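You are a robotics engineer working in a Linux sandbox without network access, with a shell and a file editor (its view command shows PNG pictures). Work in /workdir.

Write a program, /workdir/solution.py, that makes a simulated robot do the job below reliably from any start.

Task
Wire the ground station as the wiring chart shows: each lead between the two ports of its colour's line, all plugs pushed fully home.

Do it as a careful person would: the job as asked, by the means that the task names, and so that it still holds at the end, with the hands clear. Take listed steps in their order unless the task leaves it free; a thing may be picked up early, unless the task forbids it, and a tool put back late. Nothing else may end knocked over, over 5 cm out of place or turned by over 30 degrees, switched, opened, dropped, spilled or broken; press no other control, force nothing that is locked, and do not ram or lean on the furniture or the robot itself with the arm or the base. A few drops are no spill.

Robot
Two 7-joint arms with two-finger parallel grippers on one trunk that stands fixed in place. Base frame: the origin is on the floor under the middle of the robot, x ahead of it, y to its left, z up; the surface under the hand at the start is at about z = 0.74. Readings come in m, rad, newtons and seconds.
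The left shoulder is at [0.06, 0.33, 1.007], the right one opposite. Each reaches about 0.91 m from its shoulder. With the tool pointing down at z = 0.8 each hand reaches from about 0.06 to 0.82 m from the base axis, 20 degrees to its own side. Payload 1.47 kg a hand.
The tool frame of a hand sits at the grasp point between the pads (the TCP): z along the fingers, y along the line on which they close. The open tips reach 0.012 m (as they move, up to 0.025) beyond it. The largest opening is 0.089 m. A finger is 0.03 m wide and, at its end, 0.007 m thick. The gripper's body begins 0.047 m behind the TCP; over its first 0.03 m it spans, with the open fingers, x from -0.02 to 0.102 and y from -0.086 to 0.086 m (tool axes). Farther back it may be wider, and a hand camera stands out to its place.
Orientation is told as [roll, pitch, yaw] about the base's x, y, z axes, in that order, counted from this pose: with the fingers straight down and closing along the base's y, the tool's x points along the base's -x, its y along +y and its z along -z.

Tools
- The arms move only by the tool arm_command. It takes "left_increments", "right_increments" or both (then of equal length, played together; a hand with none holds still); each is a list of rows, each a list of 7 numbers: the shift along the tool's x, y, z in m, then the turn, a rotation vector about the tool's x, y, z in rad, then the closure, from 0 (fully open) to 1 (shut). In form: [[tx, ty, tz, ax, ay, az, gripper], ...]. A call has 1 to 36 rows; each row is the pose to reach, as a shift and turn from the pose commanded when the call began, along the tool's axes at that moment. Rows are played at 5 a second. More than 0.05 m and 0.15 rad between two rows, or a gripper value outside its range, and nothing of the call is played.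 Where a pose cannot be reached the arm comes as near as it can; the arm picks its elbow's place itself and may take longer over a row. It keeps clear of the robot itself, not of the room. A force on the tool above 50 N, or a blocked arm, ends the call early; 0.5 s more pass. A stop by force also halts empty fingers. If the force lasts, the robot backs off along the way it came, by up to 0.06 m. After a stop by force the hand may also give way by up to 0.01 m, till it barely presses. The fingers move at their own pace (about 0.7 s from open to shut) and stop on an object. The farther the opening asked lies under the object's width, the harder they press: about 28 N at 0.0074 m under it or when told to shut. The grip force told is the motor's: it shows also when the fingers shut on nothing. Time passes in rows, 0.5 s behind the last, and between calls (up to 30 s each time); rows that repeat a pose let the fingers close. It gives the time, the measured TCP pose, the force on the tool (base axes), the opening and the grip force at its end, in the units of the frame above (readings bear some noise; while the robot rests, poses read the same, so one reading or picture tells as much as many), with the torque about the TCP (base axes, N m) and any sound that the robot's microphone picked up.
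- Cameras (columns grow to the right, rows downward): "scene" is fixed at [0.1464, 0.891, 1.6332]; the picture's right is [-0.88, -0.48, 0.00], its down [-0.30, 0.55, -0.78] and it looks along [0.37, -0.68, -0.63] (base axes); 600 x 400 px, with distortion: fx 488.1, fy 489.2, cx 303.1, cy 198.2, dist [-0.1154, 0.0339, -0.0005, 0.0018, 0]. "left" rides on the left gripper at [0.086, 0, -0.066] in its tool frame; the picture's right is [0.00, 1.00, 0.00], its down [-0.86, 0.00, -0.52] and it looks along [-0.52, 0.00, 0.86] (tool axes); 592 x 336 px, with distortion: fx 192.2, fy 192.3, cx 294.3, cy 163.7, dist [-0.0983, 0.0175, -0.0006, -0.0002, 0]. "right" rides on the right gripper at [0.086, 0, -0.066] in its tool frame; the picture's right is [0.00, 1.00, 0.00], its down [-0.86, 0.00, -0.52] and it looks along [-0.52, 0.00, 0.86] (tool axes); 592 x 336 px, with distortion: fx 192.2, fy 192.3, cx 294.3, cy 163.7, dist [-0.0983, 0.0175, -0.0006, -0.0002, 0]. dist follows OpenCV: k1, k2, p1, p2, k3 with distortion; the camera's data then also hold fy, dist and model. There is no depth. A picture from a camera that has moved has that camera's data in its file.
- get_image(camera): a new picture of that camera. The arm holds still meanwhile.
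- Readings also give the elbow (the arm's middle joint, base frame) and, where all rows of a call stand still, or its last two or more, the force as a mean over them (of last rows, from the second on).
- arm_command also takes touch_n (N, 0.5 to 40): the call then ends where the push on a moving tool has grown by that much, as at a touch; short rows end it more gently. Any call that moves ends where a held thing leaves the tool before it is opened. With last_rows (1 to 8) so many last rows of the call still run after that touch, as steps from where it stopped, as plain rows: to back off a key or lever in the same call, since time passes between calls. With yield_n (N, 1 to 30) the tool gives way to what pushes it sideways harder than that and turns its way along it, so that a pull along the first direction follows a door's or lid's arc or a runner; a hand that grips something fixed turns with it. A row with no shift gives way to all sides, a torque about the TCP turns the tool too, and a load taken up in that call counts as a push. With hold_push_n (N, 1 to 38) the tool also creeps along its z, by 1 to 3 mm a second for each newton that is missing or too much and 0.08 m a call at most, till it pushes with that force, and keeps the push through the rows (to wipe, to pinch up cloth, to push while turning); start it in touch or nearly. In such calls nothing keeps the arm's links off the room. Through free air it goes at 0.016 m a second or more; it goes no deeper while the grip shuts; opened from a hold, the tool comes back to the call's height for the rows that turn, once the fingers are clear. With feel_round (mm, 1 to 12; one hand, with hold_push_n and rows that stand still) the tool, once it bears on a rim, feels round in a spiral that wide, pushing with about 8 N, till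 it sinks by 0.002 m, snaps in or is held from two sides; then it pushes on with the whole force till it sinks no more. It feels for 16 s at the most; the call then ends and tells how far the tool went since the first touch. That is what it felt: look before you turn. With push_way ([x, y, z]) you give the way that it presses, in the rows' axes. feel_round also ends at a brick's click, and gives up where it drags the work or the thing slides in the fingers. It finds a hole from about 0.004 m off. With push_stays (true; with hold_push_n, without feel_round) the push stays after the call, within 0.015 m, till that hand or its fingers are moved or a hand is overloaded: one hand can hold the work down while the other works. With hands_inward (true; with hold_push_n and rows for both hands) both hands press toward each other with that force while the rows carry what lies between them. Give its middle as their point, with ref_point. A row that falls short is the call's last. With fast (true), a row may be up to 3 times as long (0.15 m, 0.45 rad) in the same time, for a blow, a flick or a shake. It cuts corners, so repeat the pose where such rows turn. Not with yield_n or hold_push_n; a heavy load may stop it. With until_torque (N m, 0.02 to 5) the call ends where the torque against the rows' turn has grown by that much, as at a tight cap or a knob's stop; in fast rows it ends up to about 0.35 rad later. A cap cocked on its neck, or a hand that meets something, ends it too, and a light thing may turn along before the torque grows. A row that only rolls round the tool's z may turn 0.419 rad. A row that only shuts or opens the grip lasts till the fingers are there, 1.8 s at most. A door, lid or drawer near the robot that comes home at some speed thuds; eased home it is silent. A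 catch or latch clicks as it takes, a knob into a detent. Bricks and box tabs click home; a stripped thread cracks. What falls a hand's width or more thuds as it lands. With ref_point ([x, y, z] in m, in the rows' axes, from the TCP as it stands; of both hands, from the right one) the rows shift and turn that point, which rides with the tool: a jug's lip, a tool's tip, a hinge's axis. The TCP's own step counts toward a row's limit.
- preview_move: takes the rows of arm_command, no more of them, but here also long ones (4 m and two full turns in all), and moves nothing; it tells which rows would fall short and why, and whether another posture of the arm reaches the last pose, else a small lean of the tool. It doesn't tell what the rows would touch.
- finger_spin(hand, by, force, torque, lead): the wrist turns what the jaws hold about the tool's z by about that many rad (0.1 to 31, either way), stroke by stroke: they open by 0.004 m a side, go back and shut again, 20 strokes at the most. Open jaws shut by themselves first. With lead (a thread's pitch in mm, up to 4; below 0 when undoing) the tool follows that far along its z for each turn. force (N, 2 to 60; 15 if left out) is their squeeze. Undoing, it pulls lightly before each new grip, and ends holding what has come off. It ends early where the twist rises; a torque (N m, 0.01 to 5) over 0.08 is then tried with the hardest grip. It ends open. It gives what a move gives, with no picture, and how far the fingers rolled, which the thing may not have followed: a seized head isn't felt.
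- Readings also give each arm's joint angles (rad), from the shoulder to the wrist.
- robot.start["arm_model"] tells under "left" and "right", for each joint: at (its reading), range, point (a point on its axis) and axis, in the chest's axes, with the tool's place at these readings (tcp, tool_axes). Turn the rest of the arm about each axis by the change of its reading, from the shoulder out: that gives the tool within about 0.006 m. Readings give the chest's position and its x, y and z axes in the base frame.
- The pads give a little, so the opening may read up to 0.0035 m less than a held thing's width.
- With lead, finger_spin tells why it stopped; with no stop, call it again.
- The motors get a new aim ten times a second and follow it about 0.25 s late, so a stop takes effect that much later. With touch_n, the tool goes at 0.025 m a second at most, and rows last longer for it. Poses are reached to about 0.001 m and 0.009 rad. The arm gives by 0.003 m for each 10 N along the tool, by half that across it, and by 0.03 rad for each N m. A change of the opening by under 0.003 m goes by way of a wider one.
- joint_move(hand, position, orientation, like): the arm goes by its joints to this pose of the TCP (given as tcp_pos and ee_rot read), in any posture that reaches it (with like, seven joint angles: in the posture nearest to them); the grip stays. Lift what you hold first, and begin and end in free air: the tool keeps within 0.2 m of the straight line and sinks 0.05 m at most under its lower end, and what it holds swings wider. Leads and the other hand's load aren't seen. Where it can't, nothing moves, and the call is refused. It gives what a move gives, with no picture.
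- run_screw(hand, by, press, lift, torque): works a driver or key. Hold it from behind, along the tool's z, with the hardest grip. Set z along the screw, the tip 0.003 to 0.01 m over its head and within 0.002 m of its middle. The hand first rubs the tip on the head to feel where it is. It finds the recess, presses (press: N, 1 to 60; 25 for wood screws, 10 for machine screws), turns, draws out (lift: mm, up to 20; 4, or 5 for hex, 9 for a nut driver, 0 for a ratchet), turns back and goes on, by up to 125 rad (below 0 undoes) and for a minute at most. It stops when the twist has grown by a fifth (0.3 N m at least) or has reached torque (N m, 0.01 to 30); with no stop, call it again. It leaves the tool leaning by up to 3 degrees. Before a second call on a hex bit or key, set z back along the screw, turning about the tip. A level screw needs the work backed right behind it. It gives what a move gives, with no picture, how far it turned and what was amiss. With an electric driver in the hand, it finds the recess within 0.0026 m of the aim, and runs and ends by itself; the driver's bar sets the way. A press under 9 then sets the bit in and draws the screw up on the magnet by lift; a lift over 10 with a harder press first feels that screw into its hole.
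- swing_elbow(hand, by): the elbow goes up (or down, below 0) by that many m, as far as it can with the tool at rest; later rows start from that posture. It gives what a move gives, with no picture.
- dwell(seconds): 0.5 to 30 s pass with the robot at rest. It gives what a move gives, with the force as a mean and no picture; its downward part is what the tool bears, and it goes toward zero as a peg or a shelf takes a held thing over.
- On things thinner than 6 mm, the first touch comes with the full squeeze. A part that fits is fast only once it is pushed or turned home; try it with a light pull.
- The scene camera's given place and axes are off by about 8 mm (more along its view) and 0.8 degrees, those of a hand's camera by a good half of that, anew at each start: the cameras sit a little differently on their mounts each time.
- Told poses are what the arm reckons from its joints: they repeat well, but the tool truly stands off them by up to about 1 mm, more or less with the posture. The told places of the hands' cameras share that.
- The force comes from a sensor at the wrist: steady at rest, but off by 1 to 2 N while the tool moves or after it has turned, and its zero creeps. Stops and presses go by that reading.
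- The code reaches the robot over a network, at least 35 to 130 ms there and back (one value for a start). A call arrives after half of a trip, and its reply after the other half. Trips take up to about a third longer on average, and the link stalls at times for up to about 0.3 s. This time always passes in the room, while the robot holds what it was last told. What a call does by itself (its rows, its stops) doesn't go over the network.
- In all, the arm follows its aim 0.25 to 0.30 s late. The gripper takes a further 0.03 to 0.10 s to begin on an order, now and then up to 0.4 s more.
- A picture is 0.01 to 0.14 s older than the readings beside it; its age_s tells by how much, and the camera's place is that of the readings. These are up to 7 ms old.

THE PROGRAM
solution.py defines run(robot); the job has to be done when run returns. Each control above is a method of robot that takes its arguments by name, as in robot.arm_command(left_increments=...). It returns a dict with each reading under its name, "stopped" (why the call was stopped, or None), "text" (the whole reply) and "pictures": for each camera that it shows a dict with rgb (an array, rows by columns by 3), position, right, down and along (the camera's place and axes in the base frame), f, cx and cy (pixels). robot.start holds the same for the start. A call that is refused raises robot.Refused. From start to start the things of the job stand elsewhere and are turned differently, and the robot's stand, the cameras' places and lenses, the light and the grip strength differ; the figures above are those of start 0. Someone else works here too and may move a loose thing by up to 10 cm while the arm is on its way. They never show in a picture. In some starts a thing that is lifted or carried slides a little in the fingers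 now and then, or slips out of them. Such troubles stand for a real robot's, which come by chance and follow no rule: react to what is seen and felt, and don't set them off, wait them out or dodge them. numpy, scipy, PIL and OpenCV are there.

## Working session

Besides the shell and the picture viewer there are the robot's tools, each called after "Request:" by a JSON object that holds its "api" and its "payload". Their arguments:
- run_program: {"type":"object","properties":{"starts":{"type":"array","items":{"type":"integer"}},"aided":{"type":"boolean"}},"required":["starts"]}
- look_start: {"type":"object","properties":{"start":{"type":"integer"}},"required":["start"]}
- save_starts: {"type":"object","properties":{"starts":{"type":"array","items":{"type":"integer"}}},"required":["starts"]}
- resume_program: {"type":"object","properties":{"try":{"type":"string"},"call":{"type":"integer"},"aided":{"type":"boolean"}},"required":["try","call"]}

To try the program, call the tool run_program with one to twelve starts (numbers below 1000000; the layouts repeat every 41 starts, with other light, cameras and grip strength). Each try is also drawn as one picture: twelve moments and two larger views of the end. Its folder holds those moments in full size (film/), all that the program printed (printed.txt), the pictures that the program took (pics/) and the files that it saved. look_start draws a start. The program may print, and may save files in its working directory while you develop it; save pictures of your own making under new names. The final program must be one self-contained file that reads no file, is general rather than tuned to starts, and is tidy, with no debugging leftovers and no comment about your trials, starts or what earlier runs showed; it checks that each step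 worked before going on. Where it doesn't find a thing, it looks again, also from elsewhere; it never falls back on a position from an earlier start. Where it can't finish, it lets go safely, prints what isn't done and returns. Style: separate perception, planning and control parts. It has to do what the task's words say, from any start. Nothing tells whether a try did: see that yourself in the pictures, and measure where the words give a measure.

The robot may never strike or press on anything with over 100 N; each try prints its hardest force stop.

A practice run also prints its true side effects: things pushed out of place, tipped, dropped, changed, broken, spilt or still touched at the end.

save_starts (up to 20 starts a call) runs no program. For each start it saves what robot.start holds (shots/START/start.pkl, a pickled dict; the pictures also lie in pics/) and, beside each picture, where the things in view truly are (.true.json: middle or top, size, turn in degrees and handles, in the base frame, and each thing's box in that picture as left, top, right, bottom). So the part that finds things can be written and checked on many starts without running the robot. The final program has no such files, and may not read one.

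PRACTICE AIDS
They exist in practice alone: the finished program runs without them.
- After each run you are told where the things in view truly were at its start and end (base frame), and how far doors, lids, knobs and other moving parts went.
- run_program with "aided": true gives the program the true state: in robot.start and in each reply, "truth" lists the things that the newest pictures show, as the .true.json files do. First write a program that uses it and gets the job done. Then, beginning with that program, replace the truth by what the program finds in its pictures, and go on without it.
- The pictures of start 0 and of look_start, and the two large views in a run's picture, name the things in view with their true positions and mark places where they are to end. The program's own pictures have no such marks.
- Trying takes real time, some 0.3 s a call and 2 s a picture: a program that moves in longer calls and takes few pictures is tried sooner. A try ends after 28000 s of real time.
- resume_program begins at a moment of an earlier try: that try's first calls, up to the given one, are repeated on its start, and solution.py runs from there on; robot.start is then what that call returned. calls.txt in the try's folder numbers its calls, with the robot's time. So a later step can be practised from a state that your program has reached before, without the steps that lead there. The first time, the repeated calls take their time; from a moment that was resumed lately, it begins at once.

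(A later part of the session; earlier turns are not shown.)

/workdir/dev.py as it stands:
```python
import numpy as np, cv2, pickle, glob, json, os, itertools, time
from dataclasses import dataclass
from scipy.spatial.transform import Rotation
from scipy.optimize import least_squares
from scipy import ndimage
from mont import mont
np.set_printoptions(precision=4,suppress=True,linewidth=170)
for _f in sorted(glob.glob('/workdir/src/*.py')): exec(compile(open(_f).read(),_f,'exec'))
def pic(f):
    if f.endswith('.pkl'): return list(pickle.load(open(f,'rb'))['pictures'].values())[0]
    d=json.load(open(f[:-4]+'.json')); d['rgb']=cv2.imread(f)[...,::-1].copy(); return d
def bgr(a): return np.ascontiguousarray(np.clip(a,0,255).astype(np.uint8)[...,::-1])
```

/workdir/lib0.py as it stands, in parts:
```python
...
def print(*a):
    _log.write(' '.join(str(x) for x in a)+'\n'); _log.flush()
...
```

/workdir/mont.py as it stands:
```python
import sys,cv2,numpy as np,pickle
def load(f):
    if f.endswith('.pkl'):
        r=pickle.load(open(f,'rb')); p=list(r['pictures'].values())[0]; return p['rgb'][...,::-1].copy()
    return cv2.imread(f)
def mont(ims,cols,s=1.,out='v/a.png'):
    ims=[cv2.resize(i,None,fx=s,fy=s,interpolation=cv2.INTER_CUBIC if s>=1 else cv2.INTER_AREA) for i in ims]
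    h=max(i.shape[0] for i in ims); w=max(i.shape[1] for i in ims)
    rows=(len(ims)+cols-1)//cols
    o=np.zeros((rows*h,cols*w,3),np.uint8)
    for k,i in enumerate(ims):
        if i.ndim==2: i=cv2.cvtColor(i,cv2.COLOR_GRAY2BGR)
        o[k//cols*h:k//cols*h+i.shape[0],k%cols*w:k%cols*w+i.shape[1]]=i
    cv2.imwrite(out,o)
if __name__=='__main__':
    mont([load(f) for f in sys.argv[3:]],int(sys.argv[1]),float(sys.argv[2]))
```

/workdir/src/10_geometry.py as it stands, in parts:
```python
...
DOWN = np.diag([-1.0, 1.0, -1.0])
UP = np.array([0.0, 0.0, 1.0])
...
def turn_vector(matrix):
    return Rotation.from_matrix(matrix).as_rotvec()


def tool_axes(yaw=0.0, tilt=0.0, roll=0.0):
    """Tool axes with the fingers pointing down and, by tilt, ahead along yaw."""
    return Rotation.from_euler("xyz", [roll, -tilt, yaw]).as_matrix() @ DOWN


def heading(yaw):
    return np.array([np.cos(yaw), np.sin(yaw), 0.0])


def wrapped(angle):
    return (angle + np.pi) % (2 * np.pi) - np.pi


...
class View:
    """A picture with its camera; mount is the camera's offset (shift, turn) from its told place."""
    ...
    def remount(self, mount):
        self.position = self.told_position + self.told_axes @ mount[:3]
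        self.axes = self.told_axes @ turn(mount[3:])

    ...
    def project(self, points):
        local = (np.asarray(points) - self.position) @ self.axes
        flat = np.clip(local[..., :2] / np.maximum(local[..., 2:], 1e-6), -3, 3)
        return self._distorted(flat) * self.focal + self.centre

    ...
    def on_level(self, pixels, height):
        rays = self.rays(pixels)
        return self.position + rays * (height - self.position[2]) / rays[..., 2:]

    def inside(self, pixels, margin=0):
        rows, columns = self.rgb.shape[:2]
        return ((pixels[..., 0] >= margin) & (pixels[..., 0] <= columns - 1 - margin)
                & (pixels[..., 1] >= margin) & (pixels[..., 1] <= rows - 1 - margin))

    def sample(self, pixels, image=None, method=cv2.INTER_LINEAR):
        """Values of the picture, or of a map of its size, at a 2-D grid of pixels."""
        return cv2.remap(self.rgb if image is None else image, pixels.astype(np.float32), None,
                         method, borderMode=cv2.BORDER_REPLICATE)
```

```bash
cd /workdir; grep -h "RES\|^H" runs/006_start{4,17}/log.txt | cut -c1-200; python3 -c "
from mont import *
mont([load(d+f+'.pkl')[140:250,230:360] for d in ('runs/006_start4/','runs/006_start17/') for f in ('g0','p0','p1','p4')]+[load('runs/006_start4/s1.pkl')[130:240,280:410]],5,2.8)
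"
```

```text
H [-0.0157  0.      0.0331]
RES 0 0 [-16.1   0.1   0.2] [-11.9  -0.3  -0. ] [-1.27 -0.22  0.12] [0.01, 0.01, -0.03] None [([0.566, -0.16, 0.774], 90)]
RES 0 0.001 [-16.    0.    0.6] [-11.4  -0.3   0.1] [-1.31  0.04 -1.89] [-0.03, 0.14, -0.02] None [([0.566, -0.16, 0.774], 90)]
RES 0 -0.001 [-15.6   0.1  -0.9] [-13.4   0.   -1.1] [-4.27 -0.59  1.84] [0.0, 0.0, -0.05] None [([0.564, -0.16, 0.773], 90)]
RES 0.001 0 [-16.    0.6   0.3] [-11.8   0.3  -0.1] [-1.57 -1.75  0.79] [-0.06, 0.02, -0.11] None [([0.566, -0.16, 0.774], 90)]
RES -0.001 0 [-16.6  -1.2  -0.1] [-11.5  -0.3  -0. ] [-1.41  1.12  0.32] [0.05, 0.03, 0.05] None [([0.566, -0.16, 0.774], 90)]
RES 0 0.002 [-15.7   0.1   2.1] [-13.1  -0.2   1. ] [-3.    0.44 -1.45] [0.0, 0.17, 0.0] None [([0.565, -0.16, 0.775], 90)]
RES 0 -0.002 [-16.2  -0.2  -1.7] [-13.8   0.2  -1.7] [-5.01 -0.96  2.62] [-0.01, 0.02, -0.03] None [([0.564, -0.16, 0.772], 90)]
RES 0.002 0 [-15.9   2.1   0.7] [-11.1   0.3   0.1] [-1.79 -2.3   0.42] [-0.04, 0.01, -0.1] None [([0.566, -0.16, 0.774], 90)]
RES -0.002 0 [-15.8  -1.8   1. ] [-12.5  -0.5  -0.1] [-1.55  2.5  -1.03] [0.03, 0.06, 0.07] None [([0.565, -0.16, 0.774], 90)]
RES 0 0.003 [-16.    0.    3.3] [-14.    0.2   3. ] [-6.55 -0.54  1.69] [-0.01, 0.11, -0.04] None [([0.564, -0.16, 0.777], 90)]
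RES 0 -0.003 [-15.1   0.   -2. ] [-14.    0.2  -2.4] [-7.11 -1.72  3.6 ] [-0.05, 0.02, -0.08] None [([0.564, -0.16, 0.772], 90)]
RES 0.003 0 [-16.1   3.    0.8] [-14.1   3.1  -0. ] [-6.42 -1.03  1.84] [-0.02, 0.12, -0.04] None [([0.563, -0.157, 0.774], 90)]
RES -0.003 0 [-15.7  -3.1   0.7] [-13.9  -3.3   0.2] [-7.01  0.03  1.53] [-0.02, 0.17, -0.02] None [([0.564, -0.163, 0.774], 90)]
RES 0 0 [-16.2  -0.1   1.4] [-11.5   0.    0.2] [-1.43  0.76 -1.15] [0.02, 0.15, 0.02] None [([0.566, -0.16, 0.774], 90)]
RES 0.01 [-10.8  -0.3   0.2] [-2.58  0.72 -1.45] [0.03, 0.12, 0.01] None [([0.567, -0.16, 0.774], 90)]
RES 0.009 [-10.    0.    0.2] [-3.57 -0.07 -0.92] [0.01, 0.13, -0.02] None [([0.568, -0.16, 0.774], 90)]
RES 0.008 [-8.7  0.   0.2] [-2.56  0.04 -1.5 ] [-0.01, 0.16, -0.03] None [([0.569, -0.16, 0.774], 90)]
RES 0.007 [-7.9 -0.1  0.3] [-2.57  0.37 -1.6 ] [0.0, 0.15, 0.0] None [([0.57, -0.16, 0.774], 90)]
RES 0.006 [-6.9 -0.2  0.3] [-3.56 -0.37 -1.02] [-0.01, 0.13, -0.03] None [([0.571, -0.16, 0.774], 90)]
RES 0.005 [-6.5 -0.1  0.3] [-4.84 -0.76 -0.49] [-0.01, 0.14, -0.04] None [([0.571, -0.16, 0.774], 90)]
RES 0.004 [-6.3 -0.1  0.1] [-5.86 -0.17 -0.27] [0.02, 0.13, 0.0] None [([0.571, -0.16, 0.774], 90)]
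RES 0.003 [-5.6 -0.1  0.3] [-7.37 -0.77  0.42] [0.0, 0.13, -0.03] None [([0.572, -0.16, 0.774], 90)]
RES 0.002 [-5.3  0.   0.4] [-8.43 -0.87  0.79] [-0.01, 0.13, -0.05] None [([0.572, -0.16, 0.774], 90)]
RES 0.001 [-4.8  0.1  0.3] [-9.57 -1.52  1.47] [-0.04, 0.17, -0.07] None [([0.573, -0.16, 0.774], 90)]
RES 0.0 [-4.3  0.   0.3] [-10.81  -0.67   1.98] [-0.04, 0.19, -0.05] None [([0.573, -0.16, 0.774], 90)]
RES -0.001 [-1.8  0.   0.2] [-7.87 -0.53  0.87] [-0.01, 0.17, -0.03] snap [([0.576, -0.16, 0.774], 90)]
RES -0.002 [-1.4  0.   0.2] [-7.92 -0.31  0.9 ] [-0.05, 0.17, -0.04] None [([0.576, -0.16, 0.774], 90)]
RES -0.003 [-0.3  0.   0.1] [-8.82 -0.41  1.21] [-0.01, 0.14, -0.02] None [([0.577, -0.16, 0.774], 90)]
RES -0.004 [-0.2  0.   0.1] [-11.4   -0.7    2.35] [-0.01, 0.15, -0.04] None [([0.577, -0.16, 0.774], 90)]
RES -0.005 [-0.2  0.   0.2] [-13.25  -1.5    3.34] [-0.06, 0.16, -0.07] None [([0.577, -0.16, 0.774], 90)]
H [-0.0153  0.      0.0327]
RES 0 0 [-12.   -0.1  -0.8] [-7.7  0.7  0.8] [-2.8   0.34  1.47] [0.01, 0.08, 0.02] None [([0.617, -0.158, 0.774], 90)]
RES 0 0.001 [-11.6   0.5   0.7] [-7.7  0.9  1. ] [-2.44  0.67  0.65] [-0.01, 0.09, 0.0] None [([0.617, -0.158, 0.774], 90)]
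RES 0 -0.001 [-11.6   0.1  -1.4] [-8.1  0.2 -0.9] [-4.18  0.19  1.61] [-0.07, -0.01, -0.03] None [([0.616, -0.158, 0.772], 90)]
RES 0.001 0 [-12.    1.6  -0.2] [-7.5  0.9  0.4] [-2.46  0.44  0.97] [0.0, 0.07, 0.01] None [([0.617, -0.158, 0.774], 91)]
RES -0.001 0 [-12.3  -1.1  -0.4] [-8.2  0.8  0.3] [-2.23  1.59  0.97] [-0.03, 0.0, 0.02] None [([0.617, -0.158, 0.774], 91)]
RES 0 0.002 [-11.9   0.    1.9] [-7.7  0.6  1. ] [-2.25  0.03 -0.18] [-0.02, 0.13, -0.01] None [([0.617, -0.158, 0.774], 90)]
RES 0 -0.002 [-12.    0.7  -2. ] [-8.7  0.2 -1.6] [-4.72 -0.46  1.61] [-0.03, 0.07, -0.03] None [([0.616, -0.158, 0.771], 90)]
RES 0.002 0 [-12.3   2.    0. ] [-7.5  1.1  0.6] [-2.65 -1.51  2.1 ] [-0.04, 0.03, -0.07] None [([0.617, -0.158, 0.774], 91)]
RES -0.002 0 [-11.4  -2.    0.1] [-7.6  0.3  0.5] [-2.22  2.18  1.3 ] [0.01, 0.05, 0.06] None [([0.617, -0.158, 0.774], 91)]
RES 0 0.003 [-11.7   0.5   2.8] [-7.6  0.5  1.4] [-1.98  1.14 -1.66] [-0.04, 0.16, 0.01] None [([0.617, -0.158, 0.774], 89)]
RES 0 -0.003 [-11.9   0.1  -3.3] [-9.   0.6 -3.6] [-4.27 -0.63  0.9 ] [0.0, 0.1, -0.01] None [([0.615, -0.158, 0.769], 89)]
RES 0.003 0 [-11.9   3.1   0. ] [-8.6  2.9 -0.1] [-4.64 -0.84  1.37] [-0.03, 0.05, -0.03] None [([0.616, -0.155, 0.773], 89)]
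RES -0.003 0 [-12.3  -2.6   0.1] [-9.  -2.8 -0.8] [-3.97 -0.53  0.3 ] [0.01, 0.13, 0.0] None [([0.616, -0.161, 0.772], 89)]
RES 0 0 [-11.8   0.8  -0.2] [-7.7  0.8  0.8] [-1.97  0.76  1.4 ] [0.0, 0.03, 0.03] None [([0.617, -0.158, 0.774], 90)]
RES 0.006 [-6.7  0.7  0.7] [-3.51  0.95  2.52] [-0.07, -0.02, -0.01] None [([0.618, -0.158, 0.774], 90)]
RES 0.005 [-6.4  0.7  0.7] [-5.41  0.99  3.29] [-0.06, -0.05, -0.02] None [([0.618, -0.158, 0.774], 90)]
RES 0.004 [-5.5  0.6  0.9] [-5.54  0.93  3.18] [-0.03, -0.02, 0.0] None [([0.619, -0.158, 0.774], 90)]
RES 0.003 [-5.1  0.7  0.9] [-6.47  0.73  3.75] [-0.03, 0.03, -0.01] None [([0.619, -0.158, 0.774], 90)]
RES 0.002 [-5.   0.7  0.9] [-7.15  0.57  4.03] [-0.04, 0.01, -0.03] None [([0.62, -0.158, 0.774], 90)]
RES 0.001 [-4.6  0.6  0.9] [-8.34  0.5   4.69] [-0.03, 0.08, -0.01] None [([0.62, -0.158, 0.774], 90)]
RES 0.0 [-4.4  0.6  0.9] [-8.98  0.5   4.94] [-0.08, 0.04, -0.03] None [([0.62, -0.158, 0.774], 90)]
RES -0.001 [-3.4  0.8  0.9] [-11.11   0.13   5.86] [-0.08, 0.04, -0.05] None [([0.621, -0.158, 0.774], 90)]
RES -0.002 [-1.1  0.8  0.9] [-8.12  0.22  4.47] [-0.01, 0.08, -0.01] snap [([0.624, -0.158, 0.774], 90)]
RES -0.003 [-0.1  0.9  0.7] [-8.01 -0.13  4.24] [-0.05, 0.03, -0.02] None [([0.624, -0.158, 0.774], 90)]
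RES -0.004 [0.4 1.  0.7] [-8.54 -0.06  4.72] [-0.11, 0.06, -0.06] None [([0.625, -0.158, 0.774], 90)]
RES -0.005 [0.4 1.  0.8] [-11.52  -0.51   6.1 ] [-0.08, 0.13, -0.07] None [([0.625, -0.158, 0.774], 90)]
```

View /workdir/v/a.png

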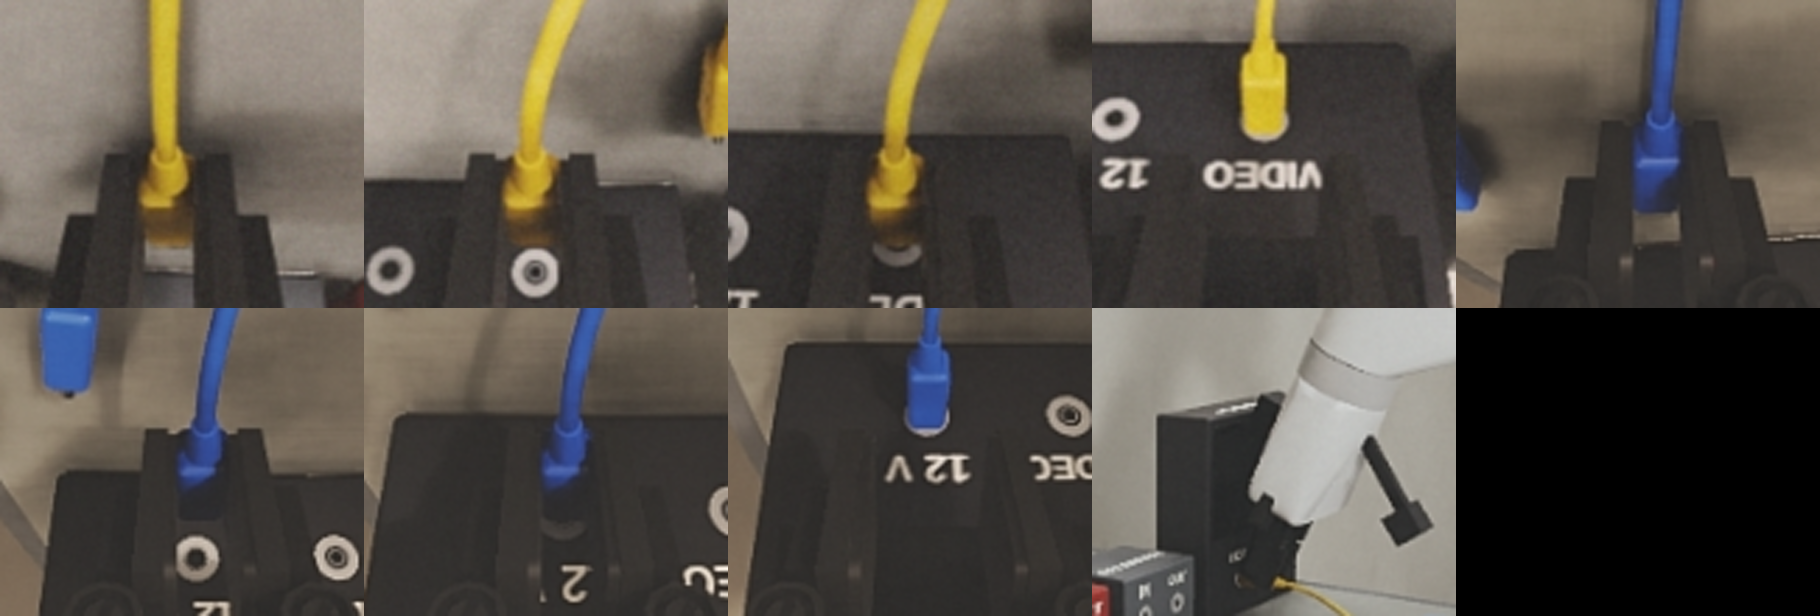

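```bash
cd /workdir; cat > t3.py <<'EOF'
from dev import *
ims=[]
for s in range(20):
    st=pickle.load(open(f'shots/{s}/start.pkl','rb'))
    for h in ('left','right'):
        v=View(st['pictures'][h]); T=[t for t in json.load(open(f'shots/{s}/pics/000_{h}.true.json'))['things'] if 'plug' in t['name']]
        c0=np.mean([t['centre'] for t in T],0)
        x,y=np.meshgrid(np.arange(-0.1,0.02,0.004),np.arange(-0.25,0.25,0.004))
        px=v.project(c0+np.stack([x,y,0*x],-1)); sm=v.sample(px)[v.inside(px)]; mat=np.median(sm,0)
        c=cv2.GaussianBlur(v.rgb,(0,0),0.7)/mat
        a=(c[...,0]-(c[...,1]+c[...,2])/2); b=(c[...,1]-c[...,2])*0.866
        ch=np.hypot(a,b); hue=np.degrees(np.arctan2(b,a)); sat=ch/c.max(2)
        o=f'{s:2d}{h[0]} mat{mat.round()} fing{np.median(v.rgb[250:270,160:185].reshape(-1,3),0).mean():.0f} matsat{np.percentile(v.sample(px,sat)[v.inside(px)],70):.2f}'
        seen=set()
        for t in sorted(T,key=lambda t:(t['name'],abs(t['centre'][1]-v.position[1]))):
            if t['name'] in seen or 'box' not in t: continue
            seen.add(t['name']); l,tp,r,bt=t['box']; sl=np.s_[max(tp,0):bt,max(l,0):r]
            if ch[sl].size==0: continue
            key=ch[sl] if 'black' not in t['name'] else -c.mean(2)[sl]
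            m=key>=np.percentile(key,85)
            o+=f" {t['name'][:3]} {np.median(hue[sl][m]):4.0f} {np.median(sat[sl][m]):.2f} {np.median(c.max(2)[sl][m]):.2f}"
        if h=='left' or s%2: print(o)
        if s<12 and h=='left': ims.append(bgr(v.rgb[:220]))
mont(ims,3)
EOF
python3 t3.py
```

```text
 0l mat[143. 143. 130.] fing67 matsat0.07 bla -133 0.10 0.38 blu -141 0.58 1.55 gre  133 0.54 1.02 red   -0 0.65 1.38 yel   55 0.67 1.45
 1l mat[145. 140. 126.] fing69 matsat0.09 bla -135 0.12 0.40 blu -137 0.55 1.69 gre  140 0.36 1.23 red   -3 0.55 1.25 yel   56 0.59 1.53
 1r mat[155. 149. 141.] fing61 matsat0.04 bla -131 0.06 0.35 blu -145 0.57 1.50 gre  132 0.55 1.01 red    1 0.63 1.35 yel   57 0.60 1.46
 2l mat[147. 142. 131.] fing54 matsat0.04 bla -126 0.07 0.38 blu -139 0.59 1.47 gre  133 0.55 1.08 red    0 0.64 1.35 yel   55 0.67 1.43
 3l mat[122. 118.  99.] fing43 matsat0.07 bla -135 0.16 0.44 blu -135 0.62 1.56 gre  136 0.50 0.95 red   -3 0.63 1.29 yel   57 0.63 1.52
 3r mat[110. 105.  85.] fing41 matsat0.07 bla -131 0.14 0.39 blu -136 0.64 1.63 gre  136 0.50 0.88 red   -2 0.64 1.29 yel   57 0.66 1.52
 4l mat[161. 151. 138.] fing53 matsat0.06 bla -126 0.05 0.36 blu -142 0.57 1.40 gre  135 0.53 1.10 red   -0 0.61 1.14 yel   55 0.57 1.31
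 5l mat[156. 146. 134.] fing58 matsat0.05 bla -127 0.06 0.34 blu -139 0.60 1.43 gre  135 0.55 1.19 red   -0 0.63 1.28 yel   56 0.64 1.36
 5r mat[166. 163. 158.] fing74 matsat0.03 bla -136 0.05 0.31 blu -143 0.58 1.36 gre  135 0.53 1.09 red    1 0.63 1.23 yel   57 0.60 1.36
 6l mat[159. 151. 142.] fing202 matsat0.04 bla -104 0.05 0.36 blu -138 0.58 1.29 gre  134 0.49 1.12 red   -1 0.59 0.97 yel   56 0.57 1.31
 7l mat[124. 113. 101.] fing56 matsat0.09 bla -147 0.15 0.45 blu -137 0.62 1.70 gre  135 0.53 1.12 red   -1 0.64 1.45 yel   59 0.66 1.57
 7r mat[156. 144. 127.] fing192 matsat0.08 bla -137 0.12 0.44 blu -137 0.61 1.62 gre  134 0.50 1.05 red   -1 0.64 1.37 yel   58 0.64 1.49
 8l mat[117. 114. 105.] fing56 matsat0.06 bla -135 0.07 0.47 blu -135 0.61 1.71 gre  132 0.53 1.17 red   -1 0.64 1.53 yel   52 0.62 1.73
 9l mat[118. 113. 101.] fing52 matsat0.10 bla -139 0.09 0.46 blu -138 0.61 1.76 gre  135 0.49 0.99 red   -1 0.63 1.48 yel   56 0.66 1.67
 9r mat[116. 111. 105.] fing42 matsat0.08 bla -141 0.06 0.39 blu -140 0.63 1.72 gre  132 0.50 1.00 red    0 0.65 1.48 yel   57 0.72 1.68
10l mat[160. 152. 135.] fing68 matsat0.08 bla -140 0.12 0.39 blu -140 0.58 1.56 gre  134 0.53 1.04 red   -1 0.63 1.31 yel   58 0.59 1.39
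11l mat[128. 125. 114.] fing51 matsat0.06 bla -130 0.11 0.39 blu -139 0.59 1.63 gre  133 0.53 1.05 red   -2 0.61 1.19 yel   53 0.64 1.52
11r mat[139. 128. 112.] fing53 matsat0.05 bla -124 0.08 0.38 blu -140 0.61 1.69 gre  133 0.49 1.04 red   -1 0.65 1.34 yel   56 0.66 1.60
12l mat[149. 137. 117.] fing56 matsat0.07 bla -135 0.13 0.42 blu -139 0.60 1.65 gre  134 0.54 1.07 red   -1 0.63 1.35 yel   60 0.56 1.48
13l mat[148. 143. 126.] fing64 matsat0.09 bla -133 0.10 0.37 blu -140 0.60 1.55 gre  134 0.49 0.89 red   -2 0.61 1.08 yel   57 0.60 1.45
13r mat[153. 145. 124.] fing65 matsat0.10 bla -127 0.12 0.38 blu -142 0.60 1.60 gre  134 0.52 0.91 red   -1 0.63 1.31 yel   58 0.57 1.44
14l mat[145. 137. 120.] fing215 matsat0.07 bla -133 0.11 0.39 blu -137 0.63 1.52 gre  133 0.49 0.87 red   -2 0.62 1.20 yel   56 0.65 1.44
15l mat[130. 120. 105.] fing51 matsat0.04 bla -134 0.10 0.43 blu -134 0.58 1.57 gre  133 0.54 1.19 red   -1 0.61 1.36 yel   54 0.60 1.52
15r mat[126. 131. 121.] fing52 matsat0.04 bla -138 0.14 0.43 blu -136 0.62 1.68 gre  133 0.54 1.20 red   -1 0.66 1.43 yel   56 0.68 1.63
16l mat[123. 115. 108.] fing49 matsat0.06 bla -145 0.09 0.42 blu -137 0.62 1.62 gre  132 0.51 1.01 red   -1 0.60 1.21 yel   55 0.65 1.56
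17l mat[156. 144. 121.] fing62 matsat0.07 bla -123 0.13 0.44 blu -135 0.63 1.63 gre  135 0.57 1.24 red   -5 0.55 0.93 yel   55 0.62 1.48
17r mat[148. 135. 111.] fing57 matsat0.06 bla -127 0.12 0.38 blu -137 0.65 1.69 gre  135 0.54 1.16 red   -4 0.59 1.01 yel   57 0.65 1.50
18l mat[120. 123. 114.] fing52 matsat0.07 bla -125 0.07 0.40 blu -134 0.59 1.40 gre  132 0.54 1.09 red   -1 0.65 1.45 yel   53 0.62 1.57
19l mat[131. 123. 109.] fing45 matsat0.07 bla -135 0.10 0.45 blu -132 0.59 1.28 gre  134 0.53 1.04 red   -1 0.63 1.35 yel   56 0.65 1.53
19r mat[122. 116. 103.] fing44 matsat0.06 bla -131 0.09 0.35 blu -134 0.62 1.39 gre  133 0.53 1.01 red   -0 0.67 1.37 yel   56 0.67 1.49
```

View /workdir/v/a.png

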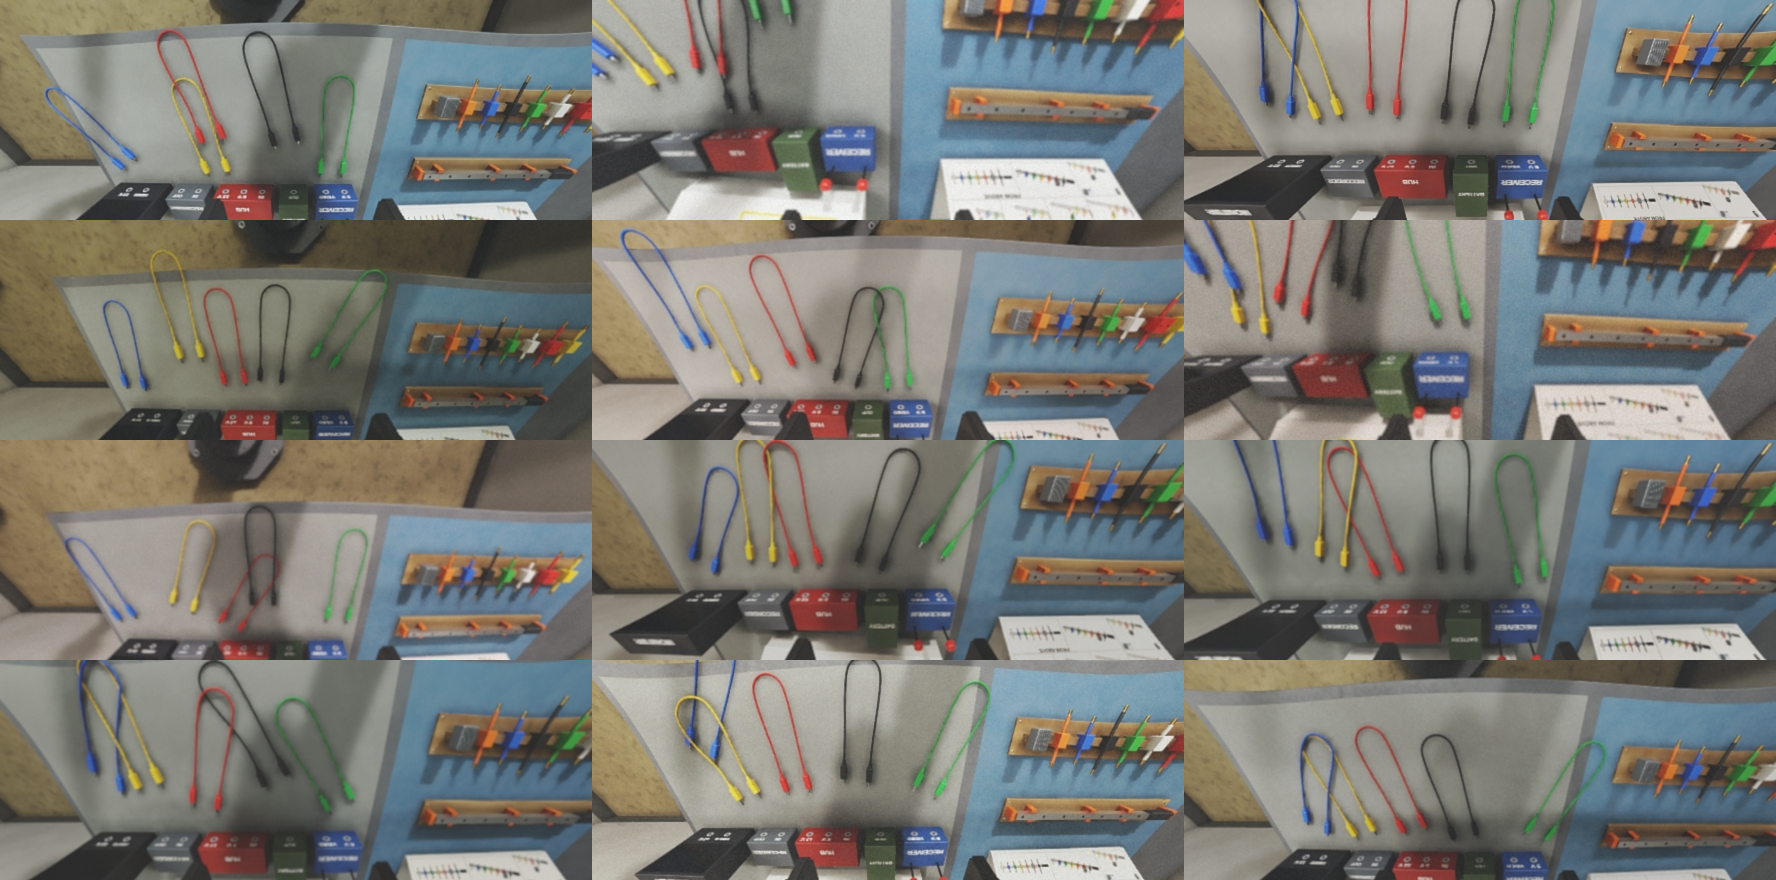

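```bash
cd /workdir; cat > src/00_head.py <<'EOF'
"""Wires the ground station: reads the chart, then plugs each lead into the ports of its colour."""

from collections import Counter
from dataclasses import dataclass, field

import cv2
import numpy as np
from scipy.optimize import least_squares
from scipy.spatial import cKDTree
from scipy.spatial.transform import Rotation

HANDS = ("left", "right")
SIDE = {"left": 1.0, "right": -1.0}
TOLD_TABLE = 0.74

# The equipment, in metres.
PORT_COUNT = 10
PORT_HEIGHT = 0.034
RING_RADIUS, HOLE_RADIUS = 0.008, 0.0038
BODY_LENGTH, BODY_WIDTH = 0.030, 0.012
COLOURS = ("red", "yellow", "green", "blue", "black")
HUES = {"red": -0.02, "yellow": 0.98, "green": 2.34, "blue": -2.41}
PIN_LENGTH = {"red": 0.010, "blue": 0.010, "black": 0.010, "yellow": 0.014, "green": 0.014}

# The gripper.
FULL_OPENING = 0.0888
FINGER_REACH, FINGER_HALF_WIDTH, FINGER_THICKNESS = 0.0255, 0.015, 0.007
EOF
python3 - <<'EOF'
s=open('/workdir/src/10_geometry.py').read()
a=s.index('def tool_axes'); b=s.index('def heading')
s=s[:a]+'''def pose(position, yaw=0.0, tilt=0.0, roll=0.0):
    """A tool pose: the fingers point down and, by tilt, ahead along yaw."""
    return np.array([*position, yaw, tilt, roll], float)


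def tool_axes(tool):
    yaw, tilt, roll = tool[3:]
    return Rotation.from_euler("xyz", [roll, -tilt, yaw]).as_matrix() @ DOWN


def shifted(tool, shift):
    return tool + np.r_[shift, 0, 0, 0]


def pose_carrying(offset, point, yaw, tilt):
    """The pose that brings the point at offset (tool axes) to point."""
    tool = pose(point, yaw, tilt)
    return shifted(tool, -tool_axes(tool) @ offset)


'''+s[b:]
open('/workdir/src/10_geometry.py','w').write(s)
EOF
cat > src/20_ports.py <<'EOF'
# ============================================================================ perception: ports


class Station:
    """The row of ports, from left to right. Its frame: x into the devices, z up from the table."""

    def __init__(self, ports):
        self.ports = ports
        self.yaw = -np.arctan(np.polyfit(ports[:, 1], ports[:, 0], 1)[0])
        self.ahead, self.left = heading(self.yaw), heading(self.yaw + np.pi / 2)
        self.axes = np.column_stack([self.ahead, self.left, UP])
        self.table = np.median(ports[:, 2]) - PORT_HEIGHT
        self.origin = np.r_[(ports[0, :2] + ports[-1, :2]) / 2, self.table]

    def to_base(self, local):
        return self.origin + np.asarray(local) @ self.axes.T

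    def to_local(self, points):
        return (np.asarray(points) - self.origin) @ self.axes


def ring_template(step):
    ticks = np.arange(-round(0.011 / step), round(0.011 / step) + 1) * step
    radius = np.hypot(*np.meshgrid(ticks, ticks))
    ring = ((radius > HOLE_RADIUS) & (radius < RING_RADIUS)).astype(np.float32)
    return cv2.GaussianBlur(ring, (0, 0), 0.0009 / step)


def find_rings(view):
    """Rough places of the white port rings in a view, found on upright planes at many distances."""
    step, level = 0.001, TOLD_TABLE + PORT_HEIGHT
    template = ring_template(step)
    half = len(template) // 2
    whiteness = view.rgb.min(2)
    y, z = np.meshgrid(view.position[1] + np.arange(-0.4, 0.4, step), level + np.arange(-18, 19) * step)
    found = []
    for x in view.position[0] + np.arange(0.1, 0.55, 0.012):
        pixels = view.project(np.stack([np.full_like(y, x), y, z], -1))
        score = cv2.matchTemplate(view.sample(pixels, whiteness), template, cv2.TM_CCOEFF_NORMED)
        whole = cv2.erode(view.inside(pixels).astype(np.uint8), np.ones((19, 19), np.uint8))
        peaks = (score > 0.85) & (score == cv2.dilate(score, np.ones((9, 9), np.uint8)))
        for row, column in np.argwhere(peaks & (whole[half:-half, half:-half] > 0)):
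            found.append((score[row, column], pixels[row + half, column + half]))
    kept = []
    for _, pixel in sorted(found, key=lambda item: -item[0]):
        if all(np.linalg.norm(pixel - other) > 5 for other in kept):
            kept.append(pixel)
    return [view.on_level(pixel, level) for pixel in kept]


def ring_near(view, point, left, reach=0.004, least=0.86):
    """The middle of the ring near point, on the upright plane through point; None if there is none."""
    step = 0.00025
    template = ring_template(step)
    slack = round(reach / step)
    ticks = np.arange(-(len(template) // 2) - slack, len(template) // 2 + slack + 1) * step
    across, up = np.meshgrid(ticks, ticks)
    pixels = view.project(point + across[..., None] * left + up[..., None] * UP)
    if not view.inside(pixels[slack:-slack, slack:-slack]).all():
        return None
    score = cv2.matchTemplate(view.sample(pixels, view.rgb.min(2)), template, cv2.TM_CCOEFF_NORMED)
    row, column = np.unravel_index(score.argmax(), score.shape)
    if score[row, column] < least or min(row, column) == 0 or max(row, column) == 2 * slack:
        return None

    def summit(before, at, after):
        return 0.5 * (before - after) / min(before - 2 * at + after, -1e-9)

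    return (point + (column - slack + summit(*score[row, column - 1:column + 2])) * step * left
            + (row - slack + summit(*score[row - 1:row + 2, column])) * step * UP)


def ring_row(points):
    """Merges rough ring places into one row, from left to right."""
    if len(points) == 0:
        return np.empty((0, 3))
    points = np.array(points)
    points = points[np.abs(points[:, 0] - np.sort(points[:, 0])[len(points) // 2]) < 0.04]
    points = points[np.argsort(-points[:, 1])]
    groups = np.split(points, np.nonzero(-np.diff(points[:, 1]) > 0.018)[0] + 1)
    return np.array([np.median(group, 0) for group in groups])


def adjust_bundle(sightings, ports):
    """Fits the ports and both cameras' mounts to sightings (hand, view, port number, pixel)."""

    def misfit(values):
        mounts, places = dict(zip(HANDS, values[:12].reshape(2, 6))), values[12:].reshape(-1, 3)
        errors = []
        for (hand, view), (numbers, pixels) in by_view.items():
            view.remount(mounts[hand])
            errors.append((view.project(places[numbers]) - pixels).ravel())
        line = np.polyval(np.polyfit(places[:, 1], places[:, 0], 1), places[:, 1])
        errors += [values[:12] * np.tile([30, 30, 30, 20, 20, 20], 2),
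                   (places[:, 0] - line) * 1000, (places[:, 2] - places[:, 2].mean()) * 1000]
        return np.concatenate(errors)

    by_view = {}
    for hand, view, number, pixel in sightings:
        numbers, pixels = by_view.setdefault((hand, view), ([], []))
        numbers.append(number)
        pixels.append(pixel)
    fit = least_squares(misfit, np.r_[np.zeros(12), ports.ravel()], x_scale=0.001, loss="soft_l1",
                        f_scale=0.4, max_nfev=40)
    misfit(fit.x)
    return dict(zip(HANDS, fit.x[:12].reshape(2, 6))), fit.x[12:].reshape(-1, 3)


def measure_ports(rings):
    """The cameras' mounts and the ports, from (hand, view, rough ring places) of many views."""
    ports = ring_row([point for _, _, points in rings for point in points])
    sightings = []
    for hand, view, points in rings:
        for point in points:
            distances = np.linalg.norm((ports - point) * [0.5, 1, 1], axis=1)
            middle = ring_near(view, point, heading(np.pi / 2))
            if middle is not None and distances.min() < 0.016:
                sightings.append((hand, view, int(distances.argmin()), view.project(middle)))
    counts = Counter(number for _, _, number, _ in sightings)
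    sure = sorted(number for number, count in counts.items() if count >= 3)
    if len(sure) != PORT_COUNT:
        return None
    return adjust_bundle([(hand, view, sure.index(number), pixel)
                          for hand, view, number, pixel in sightings if number in sure], ports[sure])
EOF
cat > src/50_arms.py <<'EOF'
# ============================================================================ control: arms


class Blocked(Exception):
    """A hand did not get where it was sent."""


class Arms:
    """Moves the hands along paths of poses and keeps track of the poses commanded."""

    def __init__(self, robot):
        self.robot = robot
        self.readings = robot.start
        self.aim = {hand: pose([0, 0, 0]) for hand in HANDS}
        self.aim = {hand: self.measured(hand) for hand in HANDS}
        self.closure = {hand: 0.0 for hand in HANDS}
        self.mounts = {hand: np.zeros(6) for hand in HANDS}
        self.heard = ""

    def measured(self, hand):
        roll, pitch, yaw = self.readings[hand + "_ee_rot"]
        yaw = self.aim[hand][3] + wrapped(yaw - self.aim[hand][3])
        return pose(self.readings[hand + "_tcp_pos"], yaw, -pitch, roll)

    def width(self, hand):
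        return self.readings[hand + "_width"]

    def force(self, hand):
        return np.array(self.readings.get(hand + "_mean force", self.readings[hand + "_force"]))

    def look(self, hand):
        return View(self.robot.get_image(camera=hand)["pictures"][hand], self.mounts[hand])

    def _rows(self, hand, poses):
        start, axes = self.aim[hand], tool_axes(self.aim[hand])
        return [[*map(float, (goal[:3] - start[:3]) @ axes), *map(float, turn_vector(axes.T @ tool_axes(goal))),
                 float(self.closure[hand])] for goal in poses]

    def _steps(self, hand, path, stride, swing=0.12):
        steps, last = [], self.aim[hand]
        for goal in path:
            count = max(np.linalg.norm(goal[:3] - last[:3]) / stride, np.linalg.norm(goal[3:] - last[3:]) / swing)
            steps += list(np.linspace(last, goal, max(int(np.ceil(count)), 1) + 1)[1:])
            last = goal
        return steps

    def can_reach(self, hand, path):
        try:
            reply = self.robot.preview_move(
                **{hand + "_increments": self._rows(hand, self._steps(hand, path, 1.0, 0.8))})
        except self.robot.Refused:
            return False
        return "fall short" not in reply["text"]

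    def play(self, paths, stride=0.045, rest=0, **options):
        """Plays the hands' paths together; returns why the robot stopped early, or None."""
        steps = {hand: self._steps(hand, path, stride) for hand, path in paths.items()}
        length = max(map(len, steps.values())) + rest
        steps = {hand: poses + poses[-1:] * (length - len(poses)) for hand, poses in steps.items()}
        self.heard = ""
        for first in range(0, length, 24):
            chunk = {hand: poses[first:first + 24] for hand, poses in steps.items()}
            self.readings = self.robot.arm_command(
                **{hand + "_increments": self._rows(hand, poses) for hand, poses in chunk.items()}, **options)
            self.heard += str(self.readings.get("heard", ""))
            stopped = self.readings["stopped"]
            for hand, poses in chunk.items():
                stopped = self._follow(hand, poses) or stopped
            if stopped:
                return stopped
        return None

    def _follow(self, hand, poses):
        """Works out the pose commanded after a call that was to play poses."""
        start = self.aim[hand]
        self.aim[hand] = poses[-1]
        reached = self.measured(hand)
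        if self.readings["stopped"]:
            line = np.concatenate([np.linspace(a, b, 50) for a, b in zip([start] + poses, poses)])
            self.aim[hand] = line[np.linalg.norm((line - reached) * [1, 1, 1, 0.05, 0.05, 0.05], axis=1).argmin()]
        error = reached - self.aim[hand]
        give = 0.004 + 0.0008 * np.linalg.norm(self.force(hand))
        if np.linalg.norm(error[:3]) > give or np.linalg.norm(error[3:]) > 0.04:
            self.aim[hand] = reached
            return f"the {hand} hand fell short"
        if "now the measured one" in self.readings["text"]:
            self.aim[hand] = reached
        return None

    def move(self, paths, **options):
        stopped = self.play(paths, **options)
        if stopped:
            raise Blocked(stopped)

    def feel(self, hand, goal, newtons, stride):
        """Goes toward goal until the hand meets that force; tells whether it did."""
        return bool(self.play({hand: [goal]}, stride=stride, touch_n=newtons))

    def set_opening(self, hand, opening):
        """Takes effect with the hand's next move."""
        self.closure[hand] = float(np.clip(1 - opening / FULL_OPENING, 0, 1))

    def grip(self, hand, opening):
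        self.set_opening(hand, opening)
        self.play({hand: [self.aim[hand]]}, rest=1)
EOF
cat > devwrap.py <<'EOF'


import time as _time, pickle as _pickle, json as _json, traceback as _tb
_log = open('log.txt', 'w')
_truth = open('truth.jsonl', 'w')
np.set_printoptions(precision=4, suppress=True, linewidth=200)
def print(*a):
    _log.write(' '.join(str(x) for x in a) + '\n'); _log.flush()
class _Spy:
    def __init__(s, robot):
        s._r = robot; s.start = robot.start; s.Refused = robot.Refused; s.n = 0; s.truth = robot.start.get('truth'); s.t0 = _time.time()
    def __getattr__(s, name):
        f = getattr(s._r, name)
        def call(**kw):
            s.n += 1
            r = f(**kw)
            if r.get('truth'): s.truth = r['truth']
            rec = {k: v for k, v in r.items() if k not in ('pictures', 'text')}
            _truth.write(_json.dumps({'n': s.n, 'call': name, 'kw': {k: v for k, v in kw.items() if 'incre' not in k}, **rec}, default=str) + '\n'); _truth.flush()
            if name == 'get_image':
                p = dict(r['pictures'][kw['camera']]); rgb = p.pop('rgb')
                print(f'  #{s.n} image {kw["camera"]} {p["position"]}')
            elif name == 'preview_move':
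                print(f'  #{s.n} preview {list(kw)[0][:5]} {r["text"][:200]}')
            else:
                hs = [h for h in HANDS if h + '_increments' in kw or kw.get('hand') == h]
                print(f'  #{s.n} {name[:3]} t={r["time"]} real={_time.time()-s.t0:.0f}', *[f'{h[0]} {r[h+"_tcp_pos"]} {r[h+"_ee_rot"]} F{r[h+"_force"]} w{r[h+"_width"]} e{r[h+"_elbow"][2]:.2f}'.replace(', ', ',') for h in hs], {k: v for k, v in kw.items() if 'incre' not in k} or '', r.get('heard') or '', (r['stopped'] or '')[:110], ' '.join(l[:150] for l in r['text'].split('\n') if 'short' in l))
            return r
        return call
_run = run
def run(robot):
    global SPY
    SPY = _Spy(robot)
    try:
        _run(SPY)
    except Exception:
        print(_tb.format_exc()); raise
EOF
cat > exp1.py <<'EOF'


def survey(arms):
    arms.move({h: [pose([0.40, SIDE[h] * 0.19, 0.98], 0, 0.45)] for h in HANDS}, rest=2)
    rings = [(h, v, find_rings(v)) for h in HANDS for v in [arms.look(h)]]
    row = ring_row([p for _, _, ps in rings for p in ps]); print('rough', row.T)
    face, mid = np.median(row[:, 0]), (row[0, 1] + row[-1, 1]) / 2
    for back, y, z, yaw, tilt, roll in ((0.10, 0.15, 0.86, 0, 0.55, 0), (0.12, 0.22, 0.86, -0.45, 0.3, 0), (0.10, 0.2, 0.85, 0, 0.5, 0.25), (0.12, 0.19, 0.86, 0.45, 0.35, 0), (0.10, 0.2, 0.85, 0, 0.5, -0.25)):
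        arms.move({h: [pose([face - back, mid + SIDE[h] * y, z], SIDE[h] * yaw, tilt, SIDE[h] * roll)] for h in HANDS}, rest=2)
        rings += [(h, v, find_rings(v)) for h in HANDS for v in [arms.look(h)]]
    arms.mounts, ports = measure_ports(rings); print('mounts', {h: list(map(float, m.round(5))) for h, m in arms.mounts.items()}); print('ports', ports.round(5).tolist())
    return Station(ports)

def true_plugs():
    out = []
    for t in SPY.truth:
        if 'plug' in t['name']:
            c = t['name'].split()[0]; yaw = wrapped(np.radians(t['yaw'] + 90))
            out.append((c, np.array(t['centre']) + heading(yaw) * (0.015 - PIN_LENGTH[c] / 2), yaw, t['tilt']))
    return out

def overview(arms, st):
    P = []
    for back in (0.26, 0.14):
        for h in HANDS: arms.set_opening(h, 1)
        arms.play({h: [pose(st.to_base([-back, SIDE[h] * 0.17, 0.19]), 0, 0)] for h in HANDS}, rest=1)
        for h in HANDS: arms.look(h); P += true_plugs()
    Q = []
    for p in P:
        if all(np.linalg.norm(p[1] - q[1]) > 0.003 for q in Q): Q.append(p)
    return Q

def run(robot):
    arms = Arms(robot); st = survey(arms)
    arms.play({h: [pose(st.to_base([-0.06, SIDE[h] * 0.16, 0.30]), -SIDE[h] * 0.15, 0.95)] for h in HANDS}, rest=1)
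    for h in HANDS: arms.look(h)
    wiring = 'blue yellow red red blue black yellow green green black'.split()
    for n in (9, 5, 1, 6, 0, 4, 8, 7, 2, 3):
        c = wiring[n]; tilt = 0.42 if n >= 7 else 0.28
        for attempt in range(3):
            P = [p for p in overview(arms, st) if p[0] == c and not (p[1][2] > 0.77 and st.to_local(p[1])[0] > -0.01)]
            robot.get_image(camera='scene')
            if not P: break
            c, front, yaw, tl = max(P, key=lambda p: p[1][1] * (1 if n == wiring.index(c) else -1))
            print('PLUG', n, c, st.to_local(front), np.degrees(yaw), tl)
            g = pose_carrying([-0.015, 0, FINGER_REACH], front - 0.004 * heading(yaw), yaw, tilt)
            g[2] = front[2] - 0.006 + FINGER_REACH * np.cos(tilt) + 0.015 * np.sin(tilt) + 0.001
            H = (front - g[:3]) @ tool_axes(g)
            def cost(h, p): return np.linalg.norm(p[:3] - 0.247 * tool_axes(p)[:, 2] - [0.06, SIDE[h] * 0.33, 1.007]) + (SIDE[h] * p[3] < -0.9)
            home = pose_carrying(H, st.ports[n], 0, tilt)
            h = min(HANDS, key=lambda h: max(cost(h, g), cost(h, home))); relay = max(cost(h, g), cost(h, home)) > 0.69
            if relay: h = min(HANDS, key=lambda h: cost(h, g))
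            o = HANDS[h == 'left']; print('HAND', h, relay, cost(h, g), cost(h, home))
            arms.play({o: [pose([0.33, SIDE[o] * 0.52, 1.05], 0, 0)]})
            for s in (1, -1):
                v = pose(g[:3] + s * 0.06 * heading(yaw + np.pi / 2) + 0.07 * UP, yaw, 0.1); v[0] = min(v[0], st.origin[0] - 0.11)
                arms.play({h: [v]}, rest=1); arms.look(h)
            arms.set_opening(h, 0.026)
            arms.play({h: [shifted(g, 0.045 * UP)]}, rest=1); arms.look(h)
            arms.play({h: [shifted(g, 0.007 * UP)]}, stride=0.02)
            arms.feel(h, shifted(g, -0.005 * UP), 3, 0.002)
            arms.play({h: [shifted(arms.aim[h], 0.001 * UP)]}); arms.grip(h, 0)
            m = arms.measured(h); H = (front - m[:3]) @ tool_axes(m); H[1] = 0; print('H', H); arms.look(h)
            lift = shifted(arms.aim[h], 0.06 * UP)
            if not 0.0105 < arms.width(h) < 0.0135:
                arms.grip(h, 0.026); arms.play({h: [lift]}); continue
            if relay:
                d = pose(st.to_base([-0.16, np.clip(st.to_local(home[:3])[1], -0.05, 0.05) - st.origin[1] * 0.7, 0]), 0, tilt); d[2] = arms.aim[h][2]
                arms.play({h: [lift, shifted(d, 0.06 * UP), shifted(d, 0.004 * UP)]}, stride=0.025); arms.grip(h, 0.026); arms.play({h: [shifted(d, 0.08 * UP)]}); continue
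            def at(gap): return pose_carrying(H, st.ports[n] - gap * st.ahead, st.yaw, tilt)
            arms.play({h: [lift, shifted(at(0.08), 0.032 * UP), at(0.05)]}, stride=0.025, rest=2)
            v = arms.look(h); r = ring_near(v, st.ports[n], st.left, least=0.6); print('RING', None if r is None else (r - st.ports[n]) * 1000)
            arms.play({h: [at(PIN_LENGTH[c] + 0.003)]}, stride=0.012)
            arms.feel(h, at(-0.002), 6, 0.0012); print('PROBE', (arms.measured(h) - at(0))[:3] * 1000)
            arms.feel(h, at(-0.012), 17, 0.0015); print('SEAT', (arms.measured(h) - at(0))[:3] * 1000, arms.heard); ok = 'snap' in arms.heard
            arms.grip(h, 0.024)
            arms.play({h: [shifted(arms.aim[h], [-0.02, 0, 0.05])]}, stride=0.02, rest=1); arms.look(h)
            arms.play({h: [shifted(arms.aim[h], [-0.06, 0, 0.05])]})
            if ok: break
    overview(arms, st); robot.get_image(camera='scene')
EOF
cat > build.sh <<'EOF'
#!/bin/bash
# usage: build.sh [extra files]
cd /workdir
python3 - "$@" <<'PY'
import sys,glob,re
parts=[open(f).read().rstrip('\n') for f in sorted(glob.glob('src/*.py'))]
s='\n\n\n'.join(parts)+'\n'
if len(sys.argv)==1: s=re.sub(r'(?m)^.*#DEV\n','',s)
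for f in sys.argv[1:]: s+=open(f).read()
open('solution.py','w').write(s); compile(s,'solution.py','exec')
PY
EOF
chmod +x build.sh; ./build.sh exp1.py devwrap.py; df -h . | tail -1
```

```text
/dev/vda        252G  1.5G   80G   2% /
```

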